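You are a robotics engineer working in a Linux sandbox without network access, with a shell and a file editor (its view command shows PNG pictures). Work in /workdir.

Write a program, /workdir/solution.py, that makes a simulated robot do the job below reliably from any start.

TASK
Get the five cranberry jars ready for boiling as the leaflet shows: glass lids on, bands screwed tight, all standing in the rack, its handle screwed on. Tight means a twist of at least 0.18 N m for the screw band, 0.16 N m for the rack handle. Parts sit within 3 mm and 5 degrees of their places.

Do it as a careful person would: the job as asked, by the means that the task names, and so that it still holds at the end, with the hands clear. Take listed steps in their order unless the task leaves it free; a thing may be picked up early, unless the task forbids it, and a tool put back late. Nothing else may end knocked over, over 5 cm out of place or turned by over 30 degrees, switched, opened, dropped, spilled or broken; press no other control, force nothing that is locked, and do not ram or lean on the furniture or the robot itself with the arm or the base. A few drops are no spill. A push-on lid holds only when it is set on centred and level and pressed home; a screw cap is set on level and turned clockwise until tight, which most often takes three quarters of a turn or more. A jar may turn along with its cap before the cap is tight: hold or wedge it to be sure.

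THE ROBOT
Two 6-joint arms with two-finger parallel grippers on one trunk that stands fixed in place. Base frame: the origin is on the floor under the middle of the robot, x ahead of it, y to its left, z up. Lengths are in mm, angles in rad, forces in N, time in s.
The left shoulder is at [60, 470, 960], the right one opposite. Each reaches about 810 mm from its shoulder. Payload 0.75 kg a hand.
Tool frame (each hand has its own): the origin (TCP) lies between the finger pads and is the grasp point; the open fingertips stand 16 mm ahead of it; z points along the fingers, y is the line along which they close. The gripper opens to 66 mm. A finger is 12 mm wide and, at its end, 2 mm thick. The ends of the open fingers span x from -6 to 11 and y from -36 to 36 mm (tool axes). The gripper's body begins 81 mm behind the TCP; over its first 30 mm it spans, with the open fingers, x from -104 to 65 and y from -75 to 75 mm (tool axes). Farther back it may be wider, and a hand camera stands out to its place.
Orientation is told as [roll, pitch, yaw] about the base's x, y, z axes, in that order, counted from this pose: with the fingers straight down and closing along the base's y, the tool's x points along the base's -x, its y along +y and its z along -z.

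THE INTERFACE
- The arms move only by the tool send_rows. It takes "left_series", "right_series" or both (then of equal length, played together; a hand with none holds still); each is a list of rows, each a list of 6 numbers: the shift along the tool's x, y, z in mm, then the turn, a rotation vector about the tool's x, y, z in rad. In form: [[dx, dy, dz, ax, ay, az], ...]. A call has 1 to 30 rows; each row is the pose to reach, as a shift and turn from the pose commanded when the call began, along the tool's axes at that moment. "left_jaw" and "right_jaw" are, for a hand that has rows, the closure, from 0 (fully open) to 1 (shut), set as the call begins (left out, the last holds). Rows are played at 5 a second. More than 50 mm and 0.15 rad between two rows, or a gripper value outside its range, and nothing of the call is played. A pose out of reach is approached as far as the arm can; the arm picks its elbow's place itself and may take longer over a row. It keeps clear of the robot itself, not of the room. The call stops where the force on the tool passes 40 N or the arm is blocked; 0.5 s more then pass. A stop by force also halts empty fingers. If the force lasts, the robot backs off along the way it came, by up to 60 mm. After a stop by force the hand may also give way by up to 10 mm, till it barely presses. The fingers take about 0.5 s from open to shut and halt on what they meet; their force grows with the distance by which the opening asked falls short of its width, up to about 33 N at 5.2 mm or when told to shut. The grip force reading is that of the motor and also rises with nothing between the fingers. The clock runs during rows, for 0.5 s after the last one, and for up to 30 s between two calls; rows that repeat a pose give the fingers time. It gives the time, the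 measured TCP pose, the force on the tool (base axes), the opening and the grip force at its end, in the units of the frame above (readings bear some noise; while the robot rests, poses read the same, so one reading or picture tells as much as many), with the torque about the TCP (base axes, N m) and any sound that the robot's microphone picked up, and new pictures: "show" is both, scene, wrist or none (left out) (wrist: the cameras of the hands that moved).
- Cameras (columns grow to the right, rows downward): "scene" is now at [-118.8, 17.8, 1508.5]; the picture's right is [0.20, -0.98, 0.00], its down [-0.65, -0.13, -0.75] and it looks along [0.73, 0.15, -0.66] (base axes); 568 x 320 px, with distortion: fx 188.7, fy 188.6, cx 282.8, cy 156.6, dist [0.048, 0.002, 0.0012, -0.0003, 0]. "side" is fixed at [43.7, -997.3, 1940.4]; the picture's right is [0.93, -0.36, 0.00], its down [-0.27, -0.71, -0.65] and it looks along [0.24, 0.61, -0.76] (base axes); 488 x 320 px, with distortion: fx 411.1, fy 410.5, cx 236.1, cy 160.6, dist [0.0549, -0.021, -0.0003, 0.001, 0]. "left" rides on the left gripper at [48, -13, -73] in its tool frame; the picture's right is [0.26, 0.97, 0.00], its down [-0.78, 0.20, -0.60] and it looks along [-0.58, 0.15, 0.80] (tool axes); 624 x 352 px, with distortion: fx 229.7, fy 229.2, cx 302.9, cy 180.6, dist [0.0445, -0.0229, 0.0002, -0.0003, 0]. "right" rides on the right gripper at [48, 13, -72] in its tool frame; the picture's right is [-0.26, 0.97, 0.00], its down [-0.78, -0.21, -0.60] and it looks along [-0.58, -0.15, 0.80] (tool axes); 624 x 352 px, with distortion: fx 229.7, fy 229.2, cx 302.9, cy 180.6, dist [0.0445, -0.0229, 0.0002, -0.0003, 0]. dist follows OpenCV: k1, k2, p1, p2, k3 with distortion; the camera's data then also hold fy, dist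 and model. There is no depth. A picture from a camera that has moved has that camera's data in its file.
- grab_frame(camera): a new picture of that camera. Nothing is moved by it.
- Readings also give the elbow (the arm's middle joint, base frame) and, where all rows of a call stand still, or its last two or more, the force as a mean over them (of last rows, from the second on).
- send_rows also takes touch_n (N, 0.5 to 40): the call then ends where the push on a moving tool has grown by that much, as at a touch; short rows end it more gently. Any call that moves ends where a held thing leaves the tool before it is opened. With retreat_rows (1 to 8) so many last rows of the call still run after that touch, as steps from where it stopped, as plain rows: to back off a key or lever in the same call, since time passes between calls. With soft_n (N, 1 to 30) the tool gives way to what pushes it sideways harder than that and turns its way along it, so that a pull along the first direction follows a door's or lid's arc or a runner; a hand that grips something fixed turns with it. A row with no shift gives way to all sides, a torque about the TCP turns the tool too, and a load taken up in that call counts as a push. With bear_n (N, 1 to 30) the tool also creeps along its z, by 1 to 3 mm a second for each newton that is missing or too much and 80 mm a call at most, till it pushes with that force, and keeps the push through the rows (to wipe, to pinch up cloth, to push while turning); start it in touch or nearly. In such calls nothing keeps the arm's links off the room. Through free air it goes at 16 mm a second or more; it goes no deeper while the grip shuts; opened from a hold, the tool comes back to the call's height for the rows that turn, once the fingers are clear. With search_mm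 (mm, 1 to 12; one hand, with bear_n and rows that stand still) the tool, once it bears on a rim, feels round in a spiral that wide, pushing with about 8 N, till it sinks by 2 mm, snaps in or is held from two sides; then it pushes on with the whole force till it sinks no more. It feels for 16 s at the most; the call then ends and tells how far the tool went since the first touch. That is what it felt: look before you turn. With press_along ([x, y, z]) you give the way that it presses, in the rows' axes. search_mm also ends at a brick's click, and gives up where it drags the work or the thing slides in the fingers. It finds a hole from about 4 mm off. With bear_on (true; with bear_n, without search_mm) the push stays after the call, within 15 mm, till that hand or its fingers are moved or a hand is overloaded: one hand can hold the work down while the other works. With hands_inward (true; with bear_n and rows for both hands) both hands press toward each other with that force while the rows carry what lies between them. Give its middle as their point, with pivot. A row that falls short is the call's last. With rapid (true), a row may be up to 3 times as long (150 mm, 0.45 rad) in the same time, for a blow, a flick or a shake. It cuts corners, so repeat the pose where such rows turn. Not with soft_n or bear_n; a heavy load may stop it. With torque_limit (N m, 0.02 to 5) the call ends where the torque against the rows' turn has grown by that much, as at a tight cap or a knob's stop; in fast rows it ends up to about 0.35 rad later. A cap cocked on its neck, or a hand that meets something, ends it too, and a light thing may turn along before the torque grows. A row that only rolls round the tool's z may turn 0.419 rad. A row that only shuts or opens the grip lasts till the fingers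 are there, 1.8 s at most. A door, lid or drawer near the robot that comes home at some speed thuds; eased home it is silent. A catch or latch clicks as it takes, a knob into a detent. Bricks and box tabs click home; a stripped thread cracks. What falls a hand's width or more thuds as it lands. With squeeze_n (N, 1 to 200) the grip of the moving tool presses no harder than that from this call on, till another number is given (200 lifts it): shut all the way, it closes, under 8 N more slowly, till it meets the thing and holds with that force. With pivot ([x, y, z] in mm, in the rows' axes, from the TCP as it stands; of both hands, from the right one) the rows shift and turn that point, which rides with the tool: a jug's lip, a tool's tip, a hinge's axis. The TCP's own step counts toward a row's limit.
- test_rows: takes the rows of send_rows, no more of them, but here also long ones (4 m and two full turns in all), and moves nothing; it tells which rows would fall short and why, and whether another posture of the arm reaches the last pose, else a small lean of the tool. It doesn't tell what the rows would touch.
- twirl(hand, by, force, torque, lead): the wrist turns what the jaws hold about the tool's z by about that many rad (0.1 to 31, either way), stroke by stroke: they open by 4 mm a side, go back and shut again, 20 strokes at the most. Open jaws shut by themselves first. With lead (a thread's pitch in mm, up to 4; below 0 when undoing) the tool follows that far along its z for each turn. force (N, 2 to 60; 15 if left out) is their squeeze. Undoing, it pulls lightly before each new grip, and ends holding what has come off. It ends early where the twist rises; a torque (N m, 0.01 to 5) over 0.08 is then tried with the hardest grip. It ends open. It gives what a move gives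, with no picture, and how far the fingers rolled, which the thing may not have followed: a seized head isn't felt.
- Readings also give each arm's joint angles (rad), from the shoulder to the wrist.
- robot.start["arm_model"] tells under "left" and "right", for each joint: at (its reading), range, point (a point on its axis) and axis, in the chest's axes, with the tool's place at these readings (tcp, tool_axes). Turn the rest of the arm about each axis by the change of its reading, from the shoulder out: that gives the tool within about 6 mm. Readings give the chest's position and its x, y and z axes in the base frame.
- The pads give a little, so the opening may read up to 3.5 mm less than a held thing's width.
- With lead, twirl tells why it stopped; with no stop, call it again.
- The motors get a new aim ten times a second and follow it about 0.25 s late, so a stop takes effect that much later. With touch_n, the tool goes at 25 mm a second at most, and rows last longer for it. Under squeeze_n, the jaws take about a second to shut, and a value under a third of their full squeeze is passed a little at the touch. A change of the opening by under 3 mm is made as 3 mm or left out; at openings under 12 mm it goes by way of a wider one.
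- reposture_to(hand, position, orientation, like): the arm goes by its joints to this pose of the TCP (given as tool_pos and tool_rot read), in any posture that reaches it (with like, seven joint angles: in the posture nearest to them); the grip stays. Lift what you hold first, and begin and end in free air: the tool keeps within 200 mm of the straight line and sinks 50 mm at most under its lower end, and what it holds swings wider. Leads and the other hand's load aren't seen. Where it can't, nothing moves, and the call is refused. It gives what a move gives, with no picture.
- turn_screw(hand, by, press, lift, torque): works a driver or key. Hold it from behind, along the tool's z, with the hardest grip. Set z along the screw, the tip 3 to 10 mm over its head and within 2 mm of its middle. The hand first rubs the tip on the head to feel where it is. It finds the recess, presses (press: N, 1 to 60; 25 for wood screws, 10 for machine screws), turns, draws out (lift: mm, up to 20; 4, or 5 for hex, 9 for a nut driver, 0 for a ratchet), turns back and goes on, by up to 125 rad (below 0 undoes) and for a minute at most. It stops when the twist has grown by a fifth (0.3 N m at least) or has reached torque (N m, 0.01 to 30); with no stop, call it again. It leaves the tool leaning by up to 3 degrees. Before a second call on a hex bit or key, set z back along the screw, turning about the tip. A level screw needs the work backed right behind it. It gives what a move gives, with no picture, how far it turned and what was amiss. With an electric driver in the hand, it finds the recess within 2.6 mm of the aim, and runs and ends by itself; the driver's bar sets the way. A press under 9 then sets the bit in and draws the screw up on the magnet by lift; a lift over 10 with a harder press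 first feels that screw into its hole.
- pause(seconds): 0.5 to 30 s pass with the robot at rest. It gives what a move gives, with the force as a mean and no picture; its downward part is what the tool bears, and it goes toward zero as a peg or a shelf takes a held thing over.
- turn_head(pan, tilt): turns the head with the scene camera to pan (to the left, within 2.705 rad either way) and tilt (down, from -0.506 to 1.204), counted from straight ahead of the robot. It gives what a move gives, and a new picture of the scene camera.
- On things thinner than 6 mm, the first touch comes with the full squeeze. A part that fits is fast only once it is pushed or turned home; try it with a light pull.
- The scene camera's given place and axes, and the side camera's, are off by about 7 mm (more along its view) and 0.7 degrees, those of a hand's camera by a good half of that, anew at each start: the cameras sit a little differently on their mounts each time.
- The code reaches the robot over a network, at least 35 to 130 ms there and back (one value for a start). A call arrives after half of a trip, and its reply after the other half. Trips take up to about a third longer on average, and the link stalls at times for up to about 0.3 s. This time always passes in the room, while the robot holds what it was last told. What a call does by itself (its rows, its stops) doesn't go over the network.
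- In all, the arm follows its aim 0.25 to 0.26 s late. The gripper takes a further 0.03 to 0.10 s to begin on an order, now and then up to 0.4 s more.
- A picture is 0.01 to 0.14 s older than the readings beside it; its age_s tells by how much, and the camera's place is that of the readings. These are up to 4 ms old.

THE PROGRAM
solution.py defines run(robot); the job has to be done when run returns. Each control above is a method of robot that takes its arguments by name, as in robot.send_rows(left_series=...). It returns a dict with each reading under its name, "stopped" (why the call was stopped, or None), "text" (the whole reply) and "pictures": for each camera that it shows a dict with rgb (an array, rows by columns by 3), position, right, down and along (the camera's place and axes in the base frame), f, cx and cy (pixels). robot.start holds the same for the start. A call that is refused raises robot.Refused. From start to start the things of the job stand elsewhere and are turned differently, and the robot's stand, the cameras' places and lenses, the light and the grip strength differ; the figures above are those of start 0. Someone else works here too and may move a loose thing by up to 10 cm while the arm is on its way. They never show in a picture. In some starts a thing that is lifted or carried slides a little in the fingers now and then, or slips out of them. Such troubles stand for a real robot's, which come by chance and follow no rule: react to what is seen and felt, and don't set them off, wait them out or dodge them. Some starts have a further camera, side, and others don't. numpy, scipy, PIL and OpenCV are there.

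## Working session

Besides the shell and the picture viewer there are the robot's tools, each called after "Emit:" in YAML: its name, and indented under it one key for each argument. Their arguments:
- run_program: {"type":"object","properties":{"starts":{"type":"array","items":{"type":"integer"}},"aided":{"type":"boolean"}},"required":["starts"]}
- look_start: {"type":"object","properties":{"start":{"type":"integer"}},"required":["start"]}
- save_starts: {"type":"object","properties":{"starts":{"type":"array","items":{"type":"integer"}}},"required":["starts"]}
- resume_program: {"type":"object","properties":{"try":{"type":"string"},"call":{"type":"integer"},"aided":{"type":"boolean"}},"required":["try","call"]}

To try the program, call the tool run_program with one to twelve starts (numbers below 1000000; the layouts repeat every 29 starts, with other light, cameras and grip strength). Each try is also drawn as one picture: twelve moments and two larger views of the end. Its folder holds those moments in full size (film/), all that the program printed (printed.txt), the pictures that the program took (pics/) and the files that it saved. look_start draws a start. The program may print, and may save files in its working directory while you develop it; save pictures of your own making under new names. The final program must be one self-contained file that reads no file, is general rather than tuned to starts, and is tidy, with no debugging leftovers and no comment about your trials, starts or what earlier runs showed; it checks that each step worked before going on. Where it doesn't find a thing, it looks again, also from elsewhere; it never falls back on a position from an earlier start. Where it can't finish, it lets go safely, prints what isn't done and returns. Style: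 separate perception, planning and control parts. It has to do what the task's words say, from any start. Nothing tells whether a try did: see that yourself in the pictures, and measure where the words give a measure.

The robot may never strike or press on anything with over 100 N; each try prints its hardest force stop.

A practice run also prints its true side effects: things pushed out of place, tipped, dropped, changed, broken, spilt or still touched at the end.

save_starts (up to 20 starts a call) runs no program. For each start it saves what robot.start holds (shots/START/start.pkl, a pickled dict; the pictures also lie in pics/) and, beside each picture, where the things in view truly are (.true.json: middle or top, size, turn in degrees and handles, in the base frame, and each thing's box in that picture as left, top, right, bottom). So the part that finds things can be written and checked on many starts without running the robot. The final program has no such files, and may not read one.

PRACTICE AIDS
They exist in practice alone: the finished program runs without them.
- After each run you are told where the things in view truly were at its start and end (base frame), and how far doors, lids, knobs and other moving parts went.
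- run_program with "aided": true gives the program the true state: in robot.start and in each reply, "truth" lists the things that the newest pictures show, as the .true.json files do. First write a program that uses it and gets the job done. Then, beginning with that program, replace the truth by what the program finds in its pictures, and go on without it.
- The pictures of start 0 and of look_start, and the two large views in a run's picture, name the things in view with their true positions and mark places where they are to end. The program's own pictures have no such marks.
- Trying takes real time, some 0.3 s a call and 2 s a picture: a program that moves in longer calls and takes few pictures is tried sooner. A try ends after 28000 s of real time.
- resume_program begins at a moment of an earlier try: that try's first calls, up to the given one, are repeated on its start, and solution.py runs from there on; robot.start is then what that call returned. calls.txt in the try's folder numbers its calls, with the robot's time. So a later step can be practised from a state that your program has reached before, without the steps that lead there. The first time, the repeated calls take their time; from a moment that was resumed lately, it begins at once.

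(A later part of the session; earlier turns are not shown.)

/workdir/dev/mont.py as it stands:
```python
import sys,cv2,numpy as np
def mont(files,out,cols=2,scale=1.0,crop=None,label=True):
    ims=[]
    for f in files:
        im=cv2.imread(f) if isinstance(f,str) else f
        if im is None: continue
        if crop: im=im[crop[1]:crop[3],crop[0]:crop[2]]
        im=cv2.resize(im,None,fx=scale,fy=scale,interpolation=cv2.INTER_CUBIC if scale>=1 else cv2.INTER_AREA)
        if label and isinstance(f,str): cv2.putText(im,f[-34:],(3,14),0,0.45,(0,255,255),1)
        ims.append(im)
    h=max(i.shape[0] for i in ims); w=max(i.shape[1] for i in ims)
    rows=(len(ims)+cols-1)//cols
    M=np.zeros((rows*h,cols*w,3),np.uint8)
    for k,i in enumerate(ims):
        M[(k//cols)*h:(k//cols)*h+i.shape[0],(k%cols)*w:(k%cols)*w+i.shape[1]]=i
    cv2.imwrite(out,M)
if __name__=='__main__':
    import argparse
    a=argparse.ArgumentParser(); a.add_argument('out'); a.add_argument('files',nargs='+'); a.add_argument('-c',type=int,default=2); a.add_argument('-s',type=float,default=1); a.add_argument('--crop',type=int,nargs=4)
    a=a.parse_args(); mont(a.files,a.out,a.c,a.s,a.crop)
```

View /workdir/view/a.png

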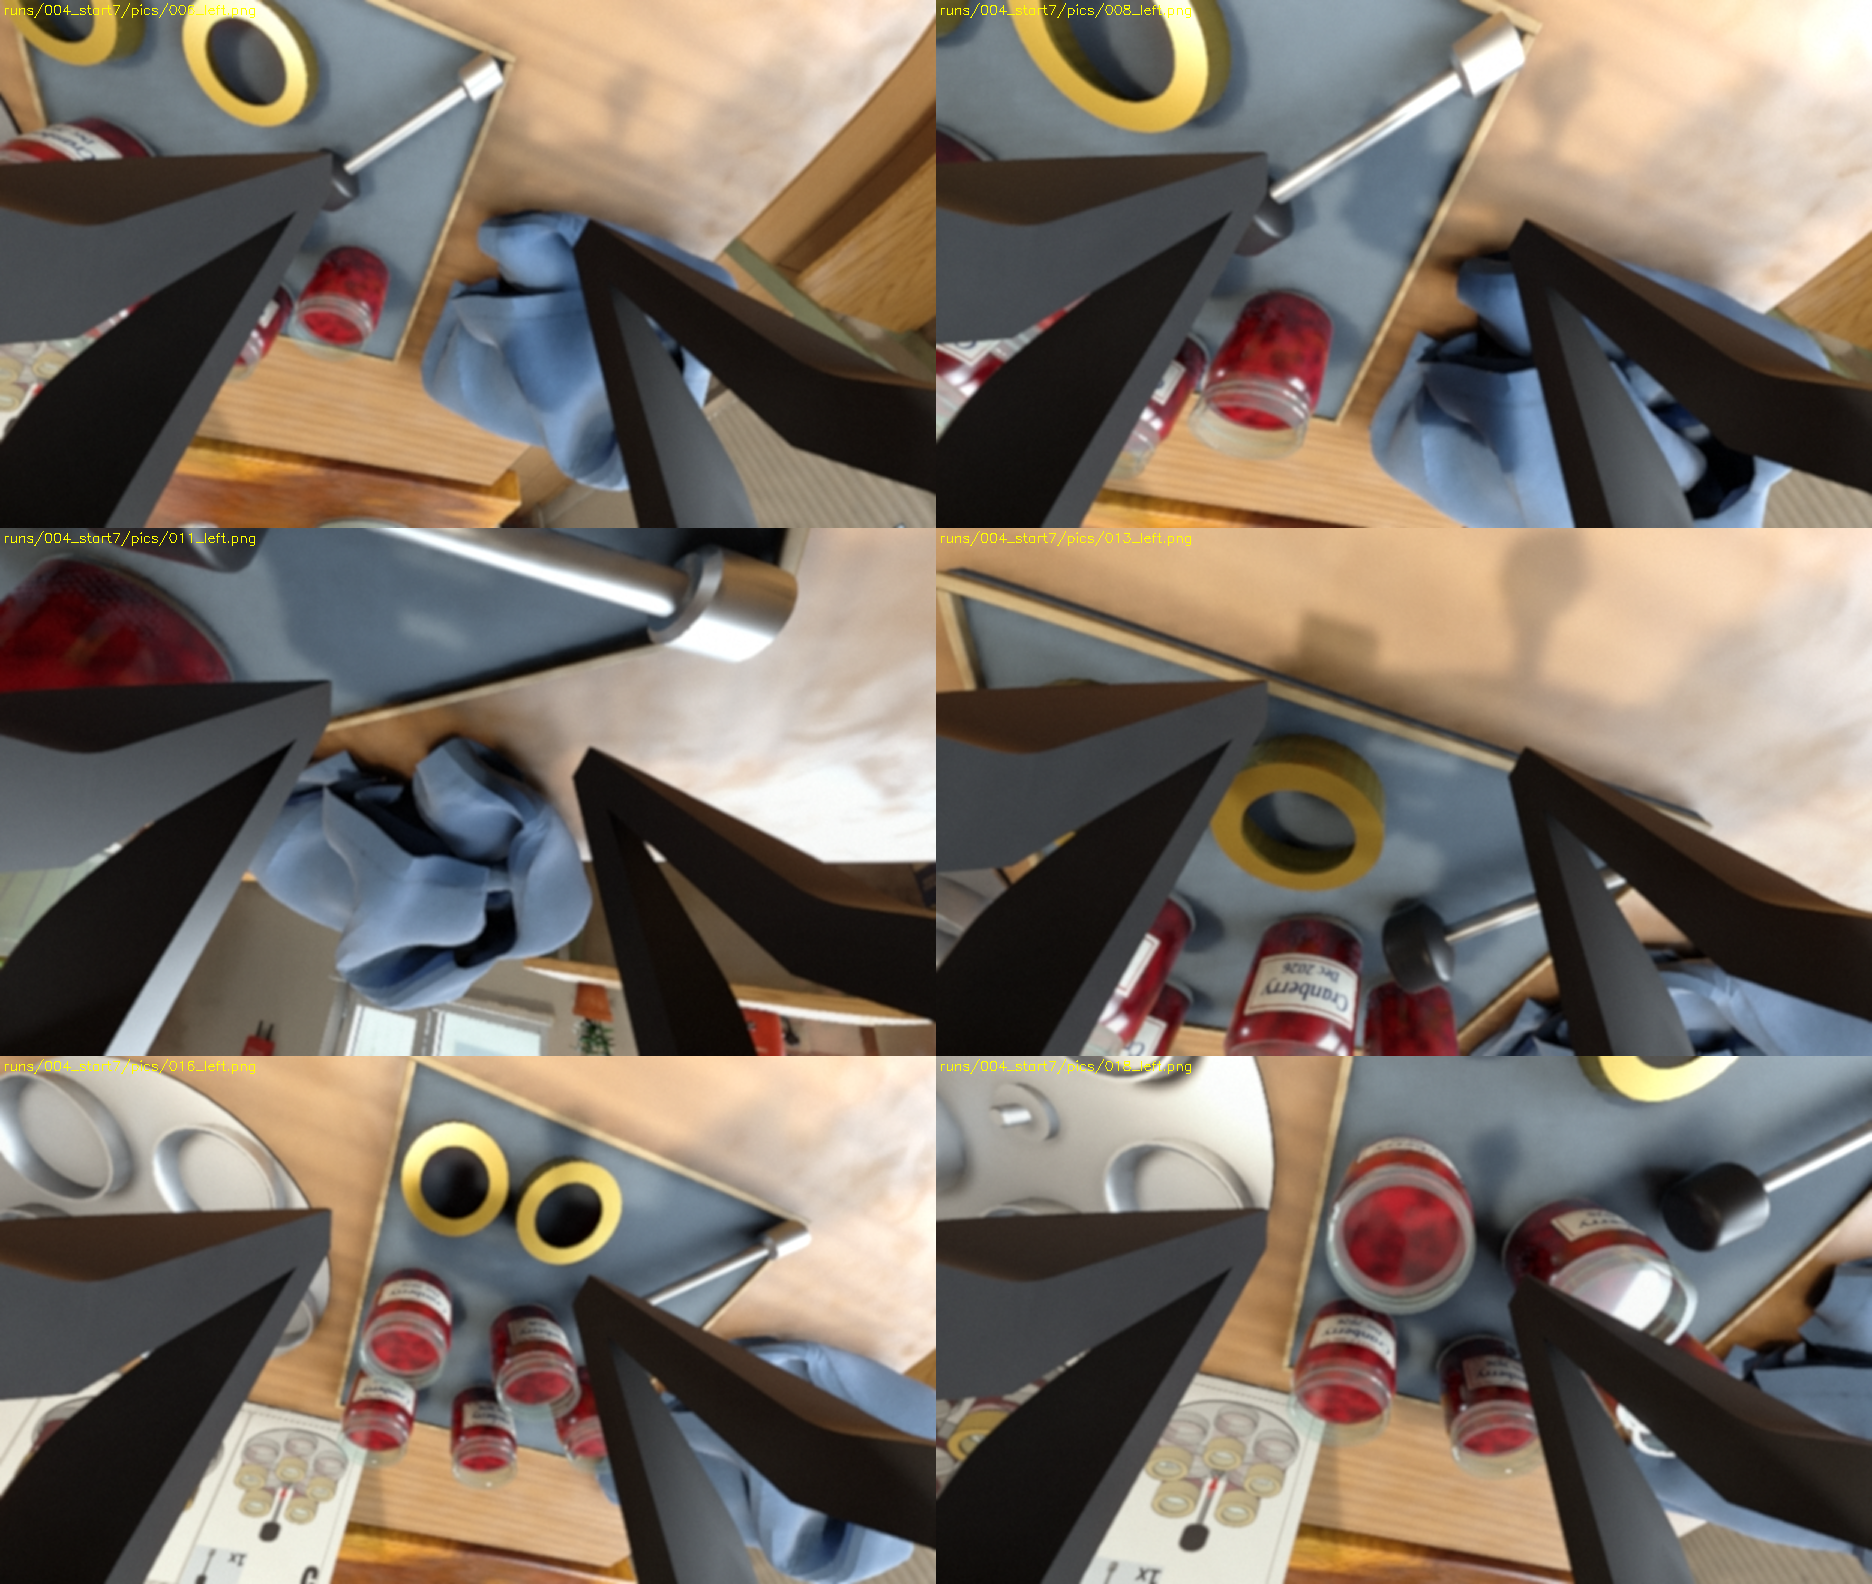

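View /workdir/view/b.png

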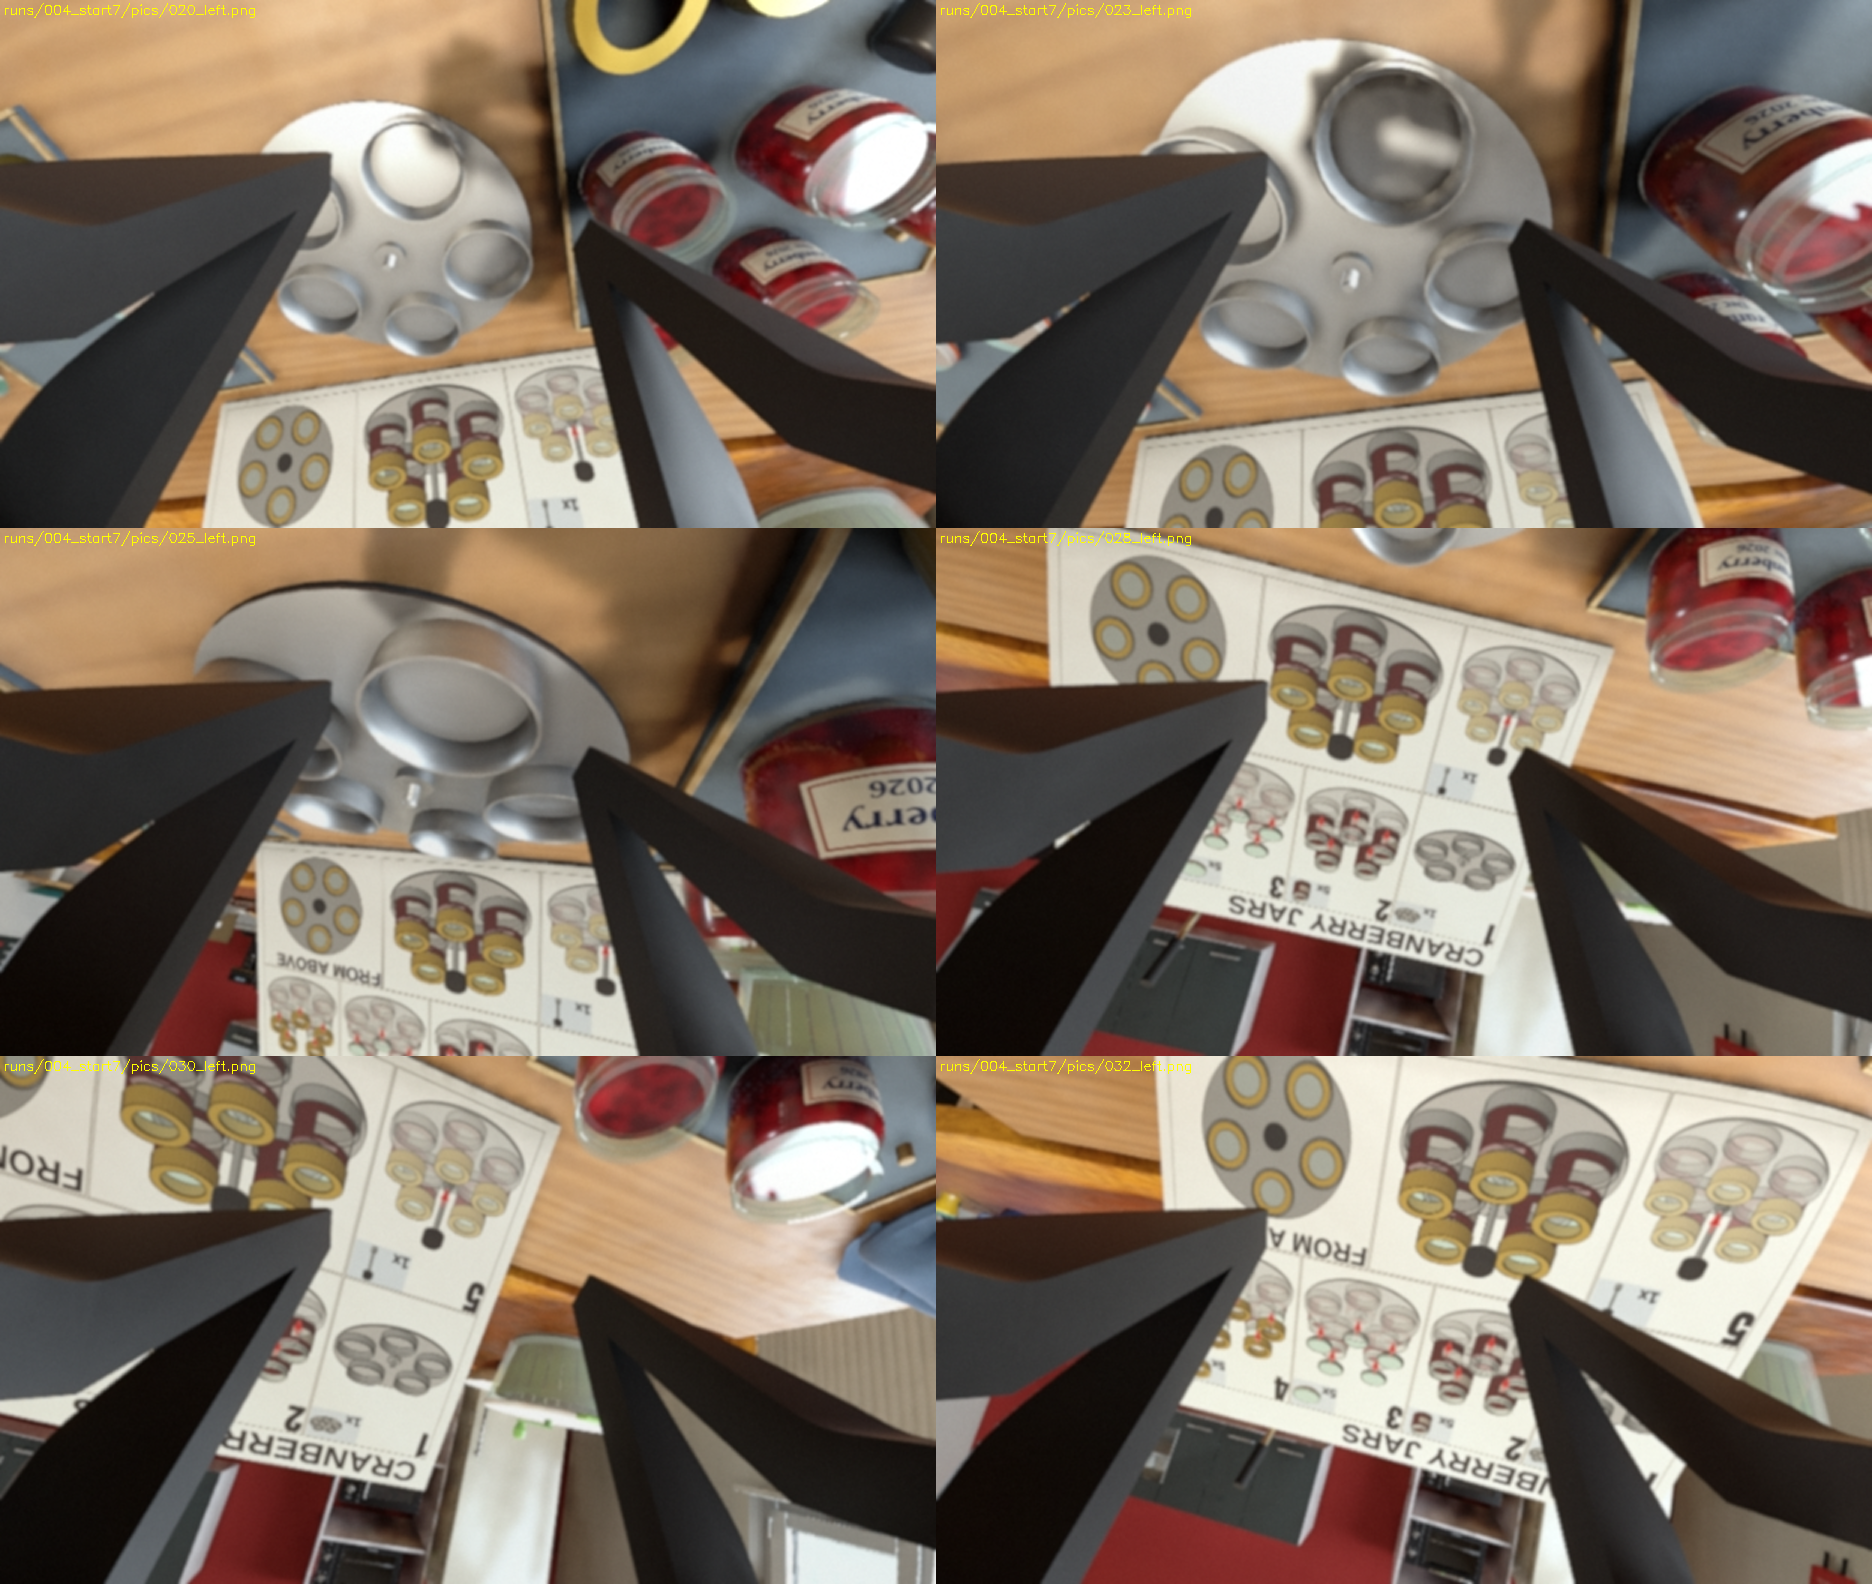

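```bash
cd /workdir; P=runs/004_start7/pics; python3 dev/mont.py view/a.png $(ls $P/*_right.png | sed -n 2,7p) -c 2 -s 1.5;  python3 dev/mont.py view/b.png $P/004_scene.png -c 1 -s 3; python3 - <<'E'
import pickle
L=pickle.load(open('/workdir/runs/004_start7/log.pkl','rb'))
for t,r in L:
    if r.get('truth') and 'left' in r.get('pictures',{}):
        print(type(r['truth']), r['truth'] if not isinstance(r['truth'],list) else r['truth'][:2]); break
names=set()
for t,r in L:
    tr=r.get('truth')
    if tr:
        for x in (tr if isinstance(tr,list) else tr.get('things',[])): names.add(x['name'])
print(names)
E
```

```text
<class 'list'> [{'name': 'preserving rack', 'centre': [555.0, 74.0, 756.0], 'size': [208.0, 208.0, 22.0], 'yaw': -89.0, 'tilt': 0, 'foot_top_z': [745.0, 767.0]}, {'name': 'cranberry jar', 'centre': [623.0, 325.0, 785.0], 'size': [54.0, 54.0, 68.0], 'yaw': -90.0, 'tilt': 0, 'foot_top_z': [751.0, 819.0]}]
{'screw band', 'glass sealing lid', 'cranberry jar', 'preserving rack'}
```

View /workdir/view/a.png

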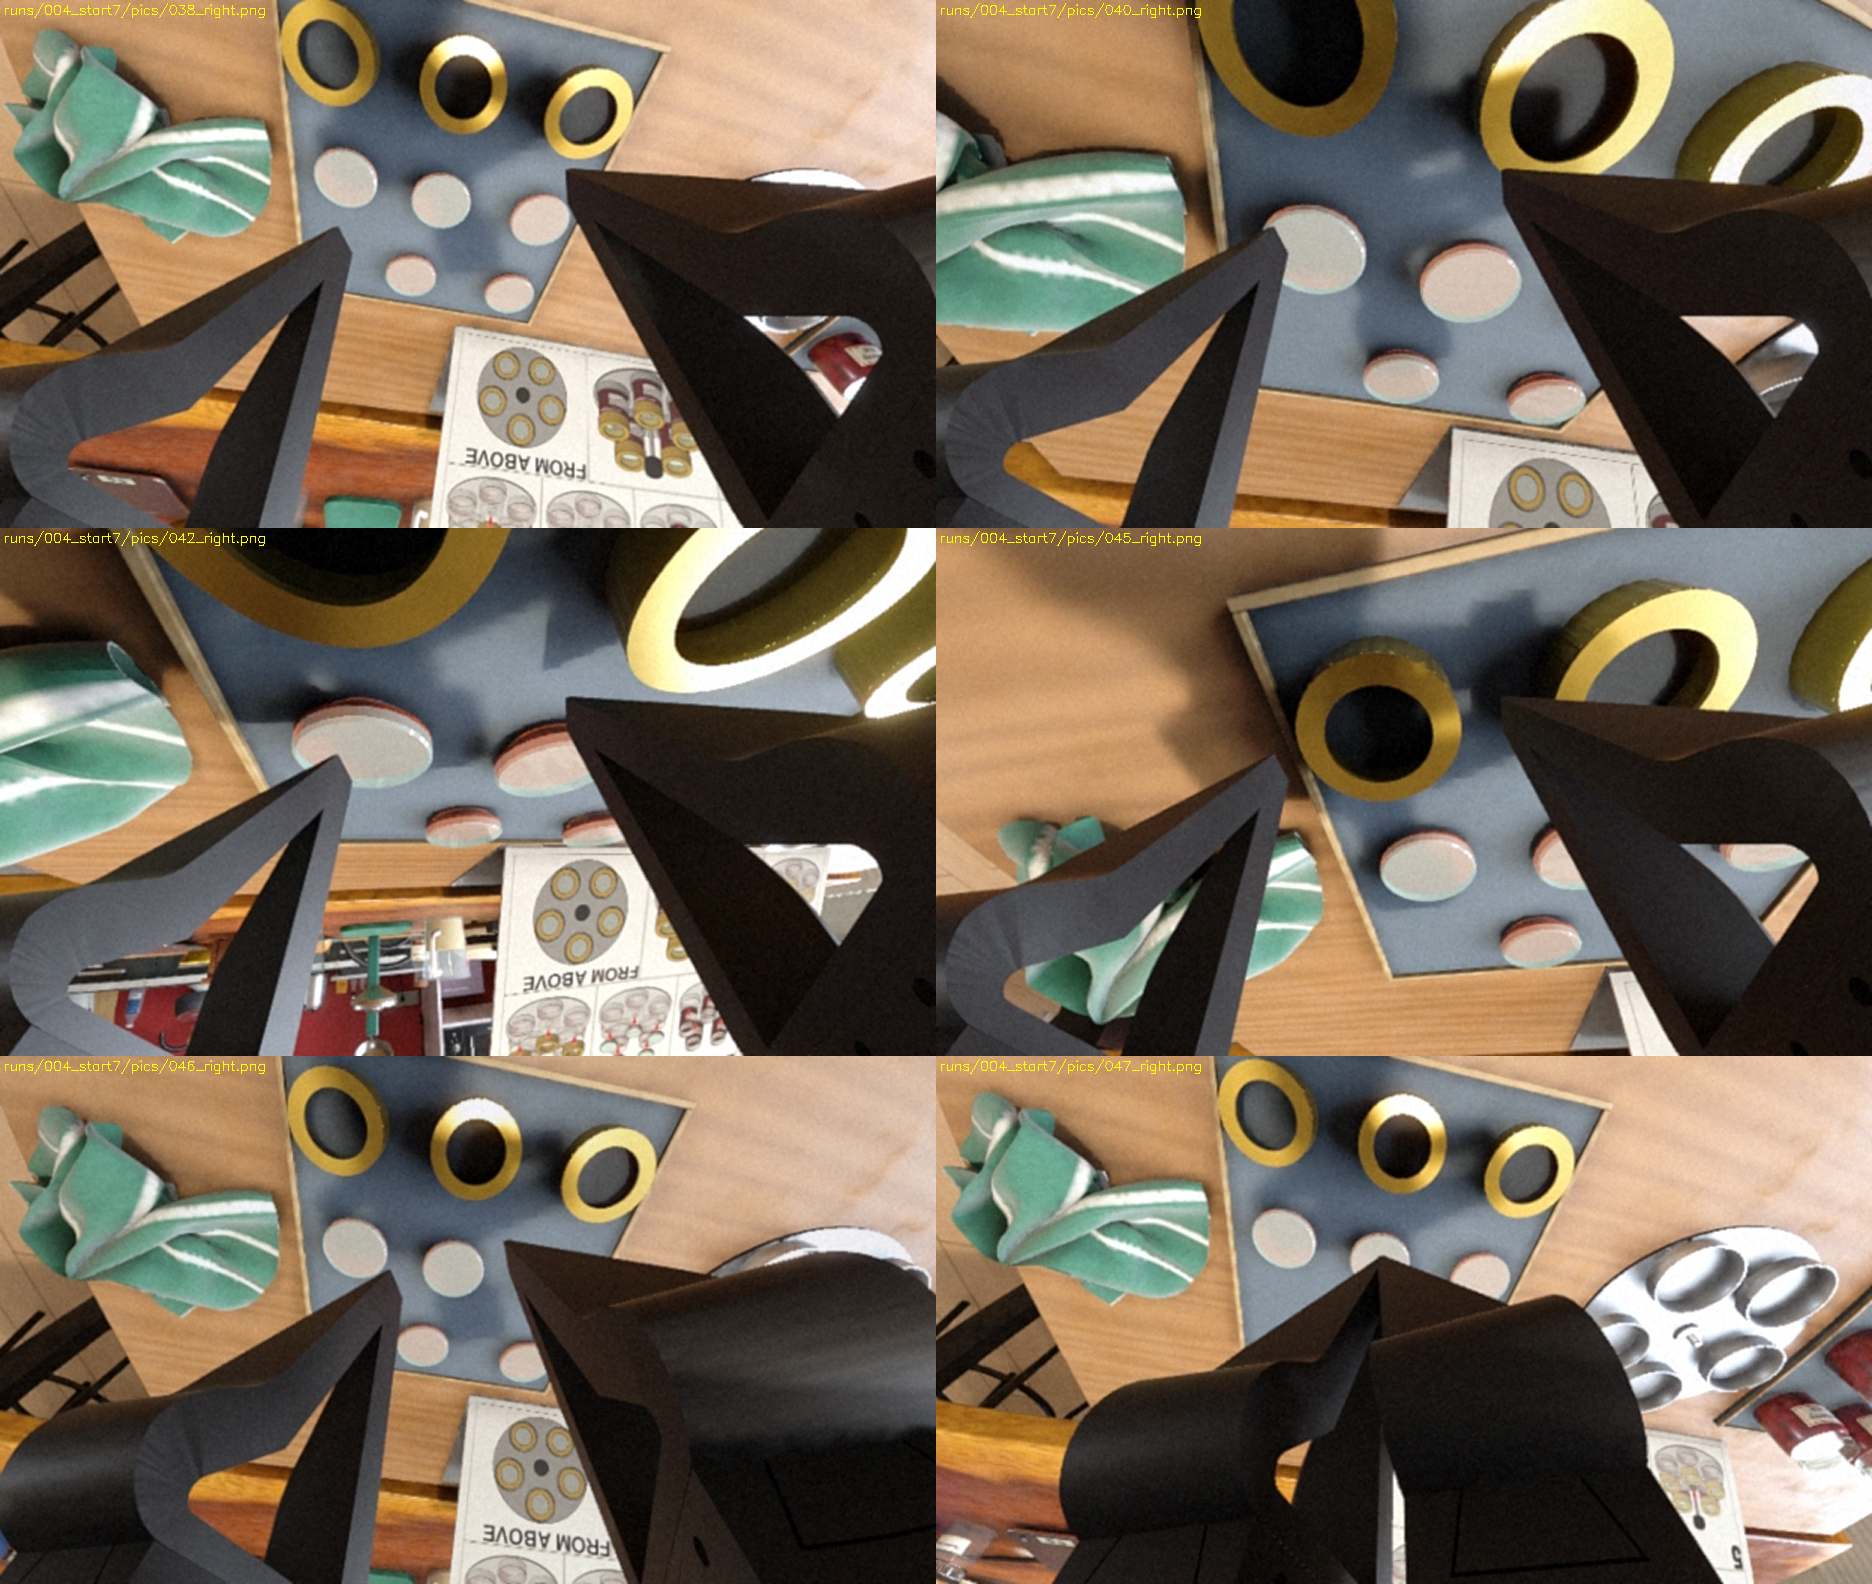

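View /workdir/view/b.png

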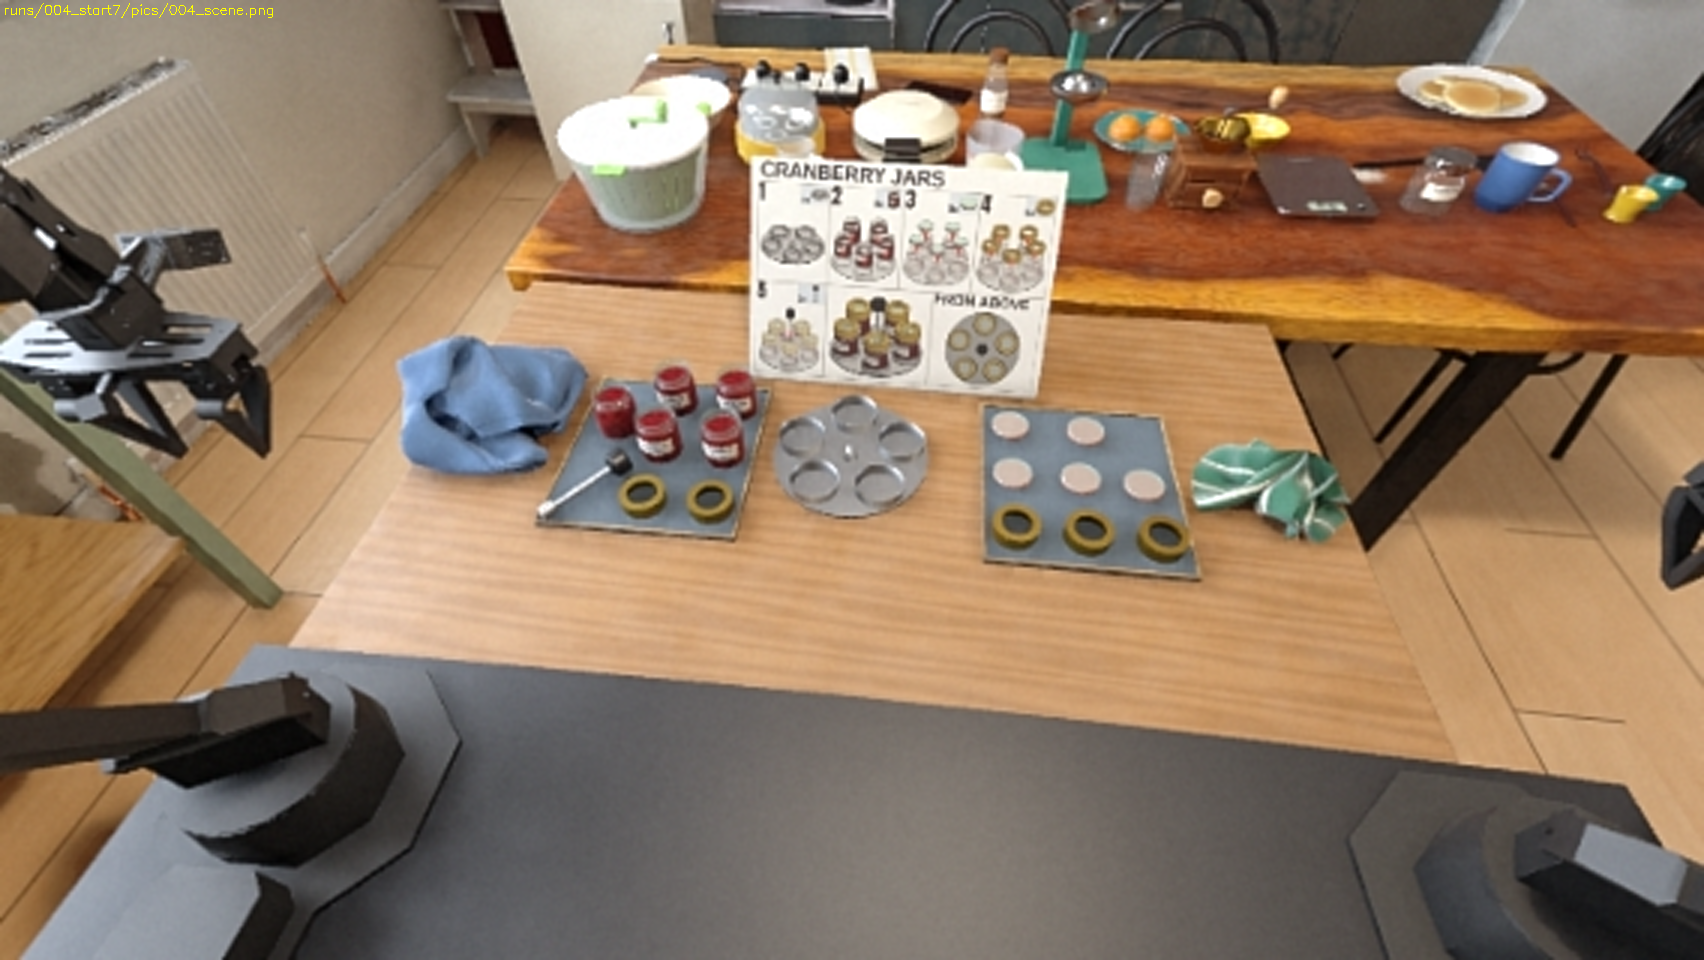

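```bash
cd /workdir; cat > dev/geo.py <<'E'
import numpy as np, cv2, pickle
from scipy.spatial.transform import Rotation as Rot
from scipy.optimize import least_squares
from scipy import ndimage as ndi
R0=np.diag([-1.,1,-1])
def rv(v): return Rot.from_rotvec(np.asarray(v,float)).as_matrix()
def logR(R): return Rot.from_matrix(R).as_rotvec()
def rpy2R(r): return Rot.from_euler('xyz',r).as_matrix()@R0
class Cam:
    def __init__(s,p=None):
        if p is None: return
        s.rgb=p['rgb']; s.C=np.array(p['position'],float)
        M=np.array([p['right'],p['down'],p['along']],float).T
        u,_,vt=np.linalg.svd(M); s.R=u@vt
        s.fx=p['f']; s.fy=p.get('fy',p['f']); s.cx=p['cx']; s.cy=p['cy']; s.dist=np.array(p.get('dist',np.zeros(5)),float)
    def moved(s,x):
        c=Cam(); c.__dict__=dict(s.__dict__); c.C=s.C+x[:3]; c.R=rv(x[3:6])@s.R; return c
    def proj(s,P):
        X=(np.asarray(P,float)-s.C)@s.R
        z=np.maximum(X[...,2],1e-3); x=X[...,0]/z; y=X[...,1]/z; r2=np.minimum(x*x+y*y,3.2)
        k1,k2,p1,p2,k3=s.dist
        d=1+k1*r2+k2*r2*r2+k3*r2**3
        return np.stack([s.fx*(x*d+2*p1*x*y+p2*(r2+2*x*x))+s.cx, s.fy*(y*d+p1*(r2+2*y*y)+2*p2*x*y)+s.cy],-1)
    def ray(s,uv):
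        uv=np.asarray(uv,float).reshape(-1,1,2)
        K=np.array([[s.fx,0,s.cx],[0,s.fy,s.cy],[0,0,1]])
        n=cv2.undistortPointsIter(uv,K,s.dist,None,None,(3,30,1e-9)).reshape(-1,2)
        return np.c_[n,np.ones(len(n))]@s.R.T
    def onz(s,uv,z):
        d=s.ray(uv); return s.C+d*((z-s.C[2])/d[:,2:3])
def circ(c,r,n=90):
    a=np.linspace(0,2*np.pi,n,endpoint=False)
    return np.asarray(c,float)+r*np.c_[np.cos(a),np.sin(a),0*a]
def draw(cam,curves,S=2,col=(0,255,0),im=None):
    if im is None: im=cv2.resize(cam.rgb[...,::-1],None,fx=S,fy=S,interpolation=cv2.INTER_CUBIC)
    for P in curves:
        for u in (cam.proj(P)+0.5)*S-0.5:
            if 0<=u[0]<im.shape[1] and 0<=u[1]<im.shape[0]: cv2.circle(im,(int(round(u[0]*8)),int(round(u[1]*8))),5,col,-1,cv2.LINE_AA,3)
    return im
def topview(cam,z,x0,x1,y0,y1,s=2):
    xs=np.arange(x1,x0,-1/s); ys=np.arange(y1,y0,-1/s)
    X,Y=np.meshgrid(xs,ys,indexing='ij'); uv=cam.proj(np.stack([X,Y,X*0+z],-1)).astype(np.float32)
    return cv2.remap(cam.rgb[...,::-1].copy(),uv[...,0],uv[...,1],cv2.INTER_CUBIC)
def pics(path,cam=None):
    out=[]
    for t,r in pickle.load(open(path,'rb')):
        for c,p in (r.get('pictures') or {}).items():
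            if cam is None or c==cam: out.append((t,r,p))
    return out
def truthcurves(truth):
    cs=[]
    for t in truth:
        x,y,z=t['centre']; z0,z1=t['foot_top_z']
        if 'band' in t['name']: cs+=[circ([x,y,z+9.5],28,50),circ([x,y,z+9.5],18.5,40)]
        if 'lid' in t['name']: cs+=[circ([x,y,z1],24.5,50)]
        if 'jar' in t['name']: cs+=[circ([x,y,z1],24,50),circ([x,y,z0],27,50)]
        if 'rack' in t['name']:
            cs+=[circ([x,y,z0+3],104,150)]
            for k in range(5):
                a=np.radians(t['yaw']+90+72*k); cs+=[circ([x+72*np.cos(a),y+72*np.sin(a),z1],31,50)]
    return cs
E
cat > dev/t1.py <<'E'
import sys; sys.path.insert(0,'/workdir/dev')
from geo import *; from mont import mont
L=pics('/workdir/runs/004_start7/log.pkl','left'); Rr=pics('/workdir/runs/004_start7/log.pkl','right')
ims=[]
for t,r,p in [L[5],L[7],L[8],L[9],Rr[1],Rr[4]]:
    c=Cam(p); ims.append(draw(c,truthcurves(r['truth']),1.5))
mont(ims,'/workdir/view/a.png',2)
for h,LL in (('left',L),('right',Rr)):
  for t,r,p in LL[:4]:
    c=Cam(p); R=rpy2R(r[h+'_tool_rot']); print(h,R.T@(c.C-r[h+'_tool_pos']),(R.T@c.R).T.round(3).tolist())
E
python3 dev/t1.py
```

```text
left [ 48.07684306 -12.88054473 -72.64942345] [[0.257, 0.966, 0.001], [-0.775, 0.207, -0.597], [-0.577, 0.153, 0.802]]
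left [ 48.08930852 -12.78801265 -72.7800463 ] [[0.256, 0.967, -0.0], [-0.776, 0.205, -0.597], [-0.577, 0.153, 0.802]]
left [ 48.28400673 -12.74449312 -72.78710455] [[0.257, 0.966, 0.001], [-0.775, 0.207, -0.597], [-0.577, 0.152, 0.803]]
left [ 48.00699108 -12.92876511 -72.92315024] [[0.257, 0.966, -0.0], [-0.775, 0.206, -0.597], [-0.577, 0.153, 0.802]]
right [ 48.44902511  13.10232012 -72.7620861 ] [[-0.254, 0.967, 0.0], [-0.775, -0.204, -0.598], [-0.578, -0.152, 0.802]]
right [ 47.69904056  12.99542482 -73.00979704] [[-0.254, 0.967, -0.0], [-0.777, -0.204, -0.596], [-0.576, -0.151, 0.803]]
right [ 48.2889556   13.01432485 -72.94226563] [[-0.256, 0.967, 0.002], [-0.776, -0.204, -0.597], [-0.577, -0.154, 0.802]]
right [ 48.12689948  12.93038747 -73.26831939] [[-0.255, 0.967, 0.0], [-0.776, -0.204, -0.597], [-0.577, -0.153, 0.802]]
```

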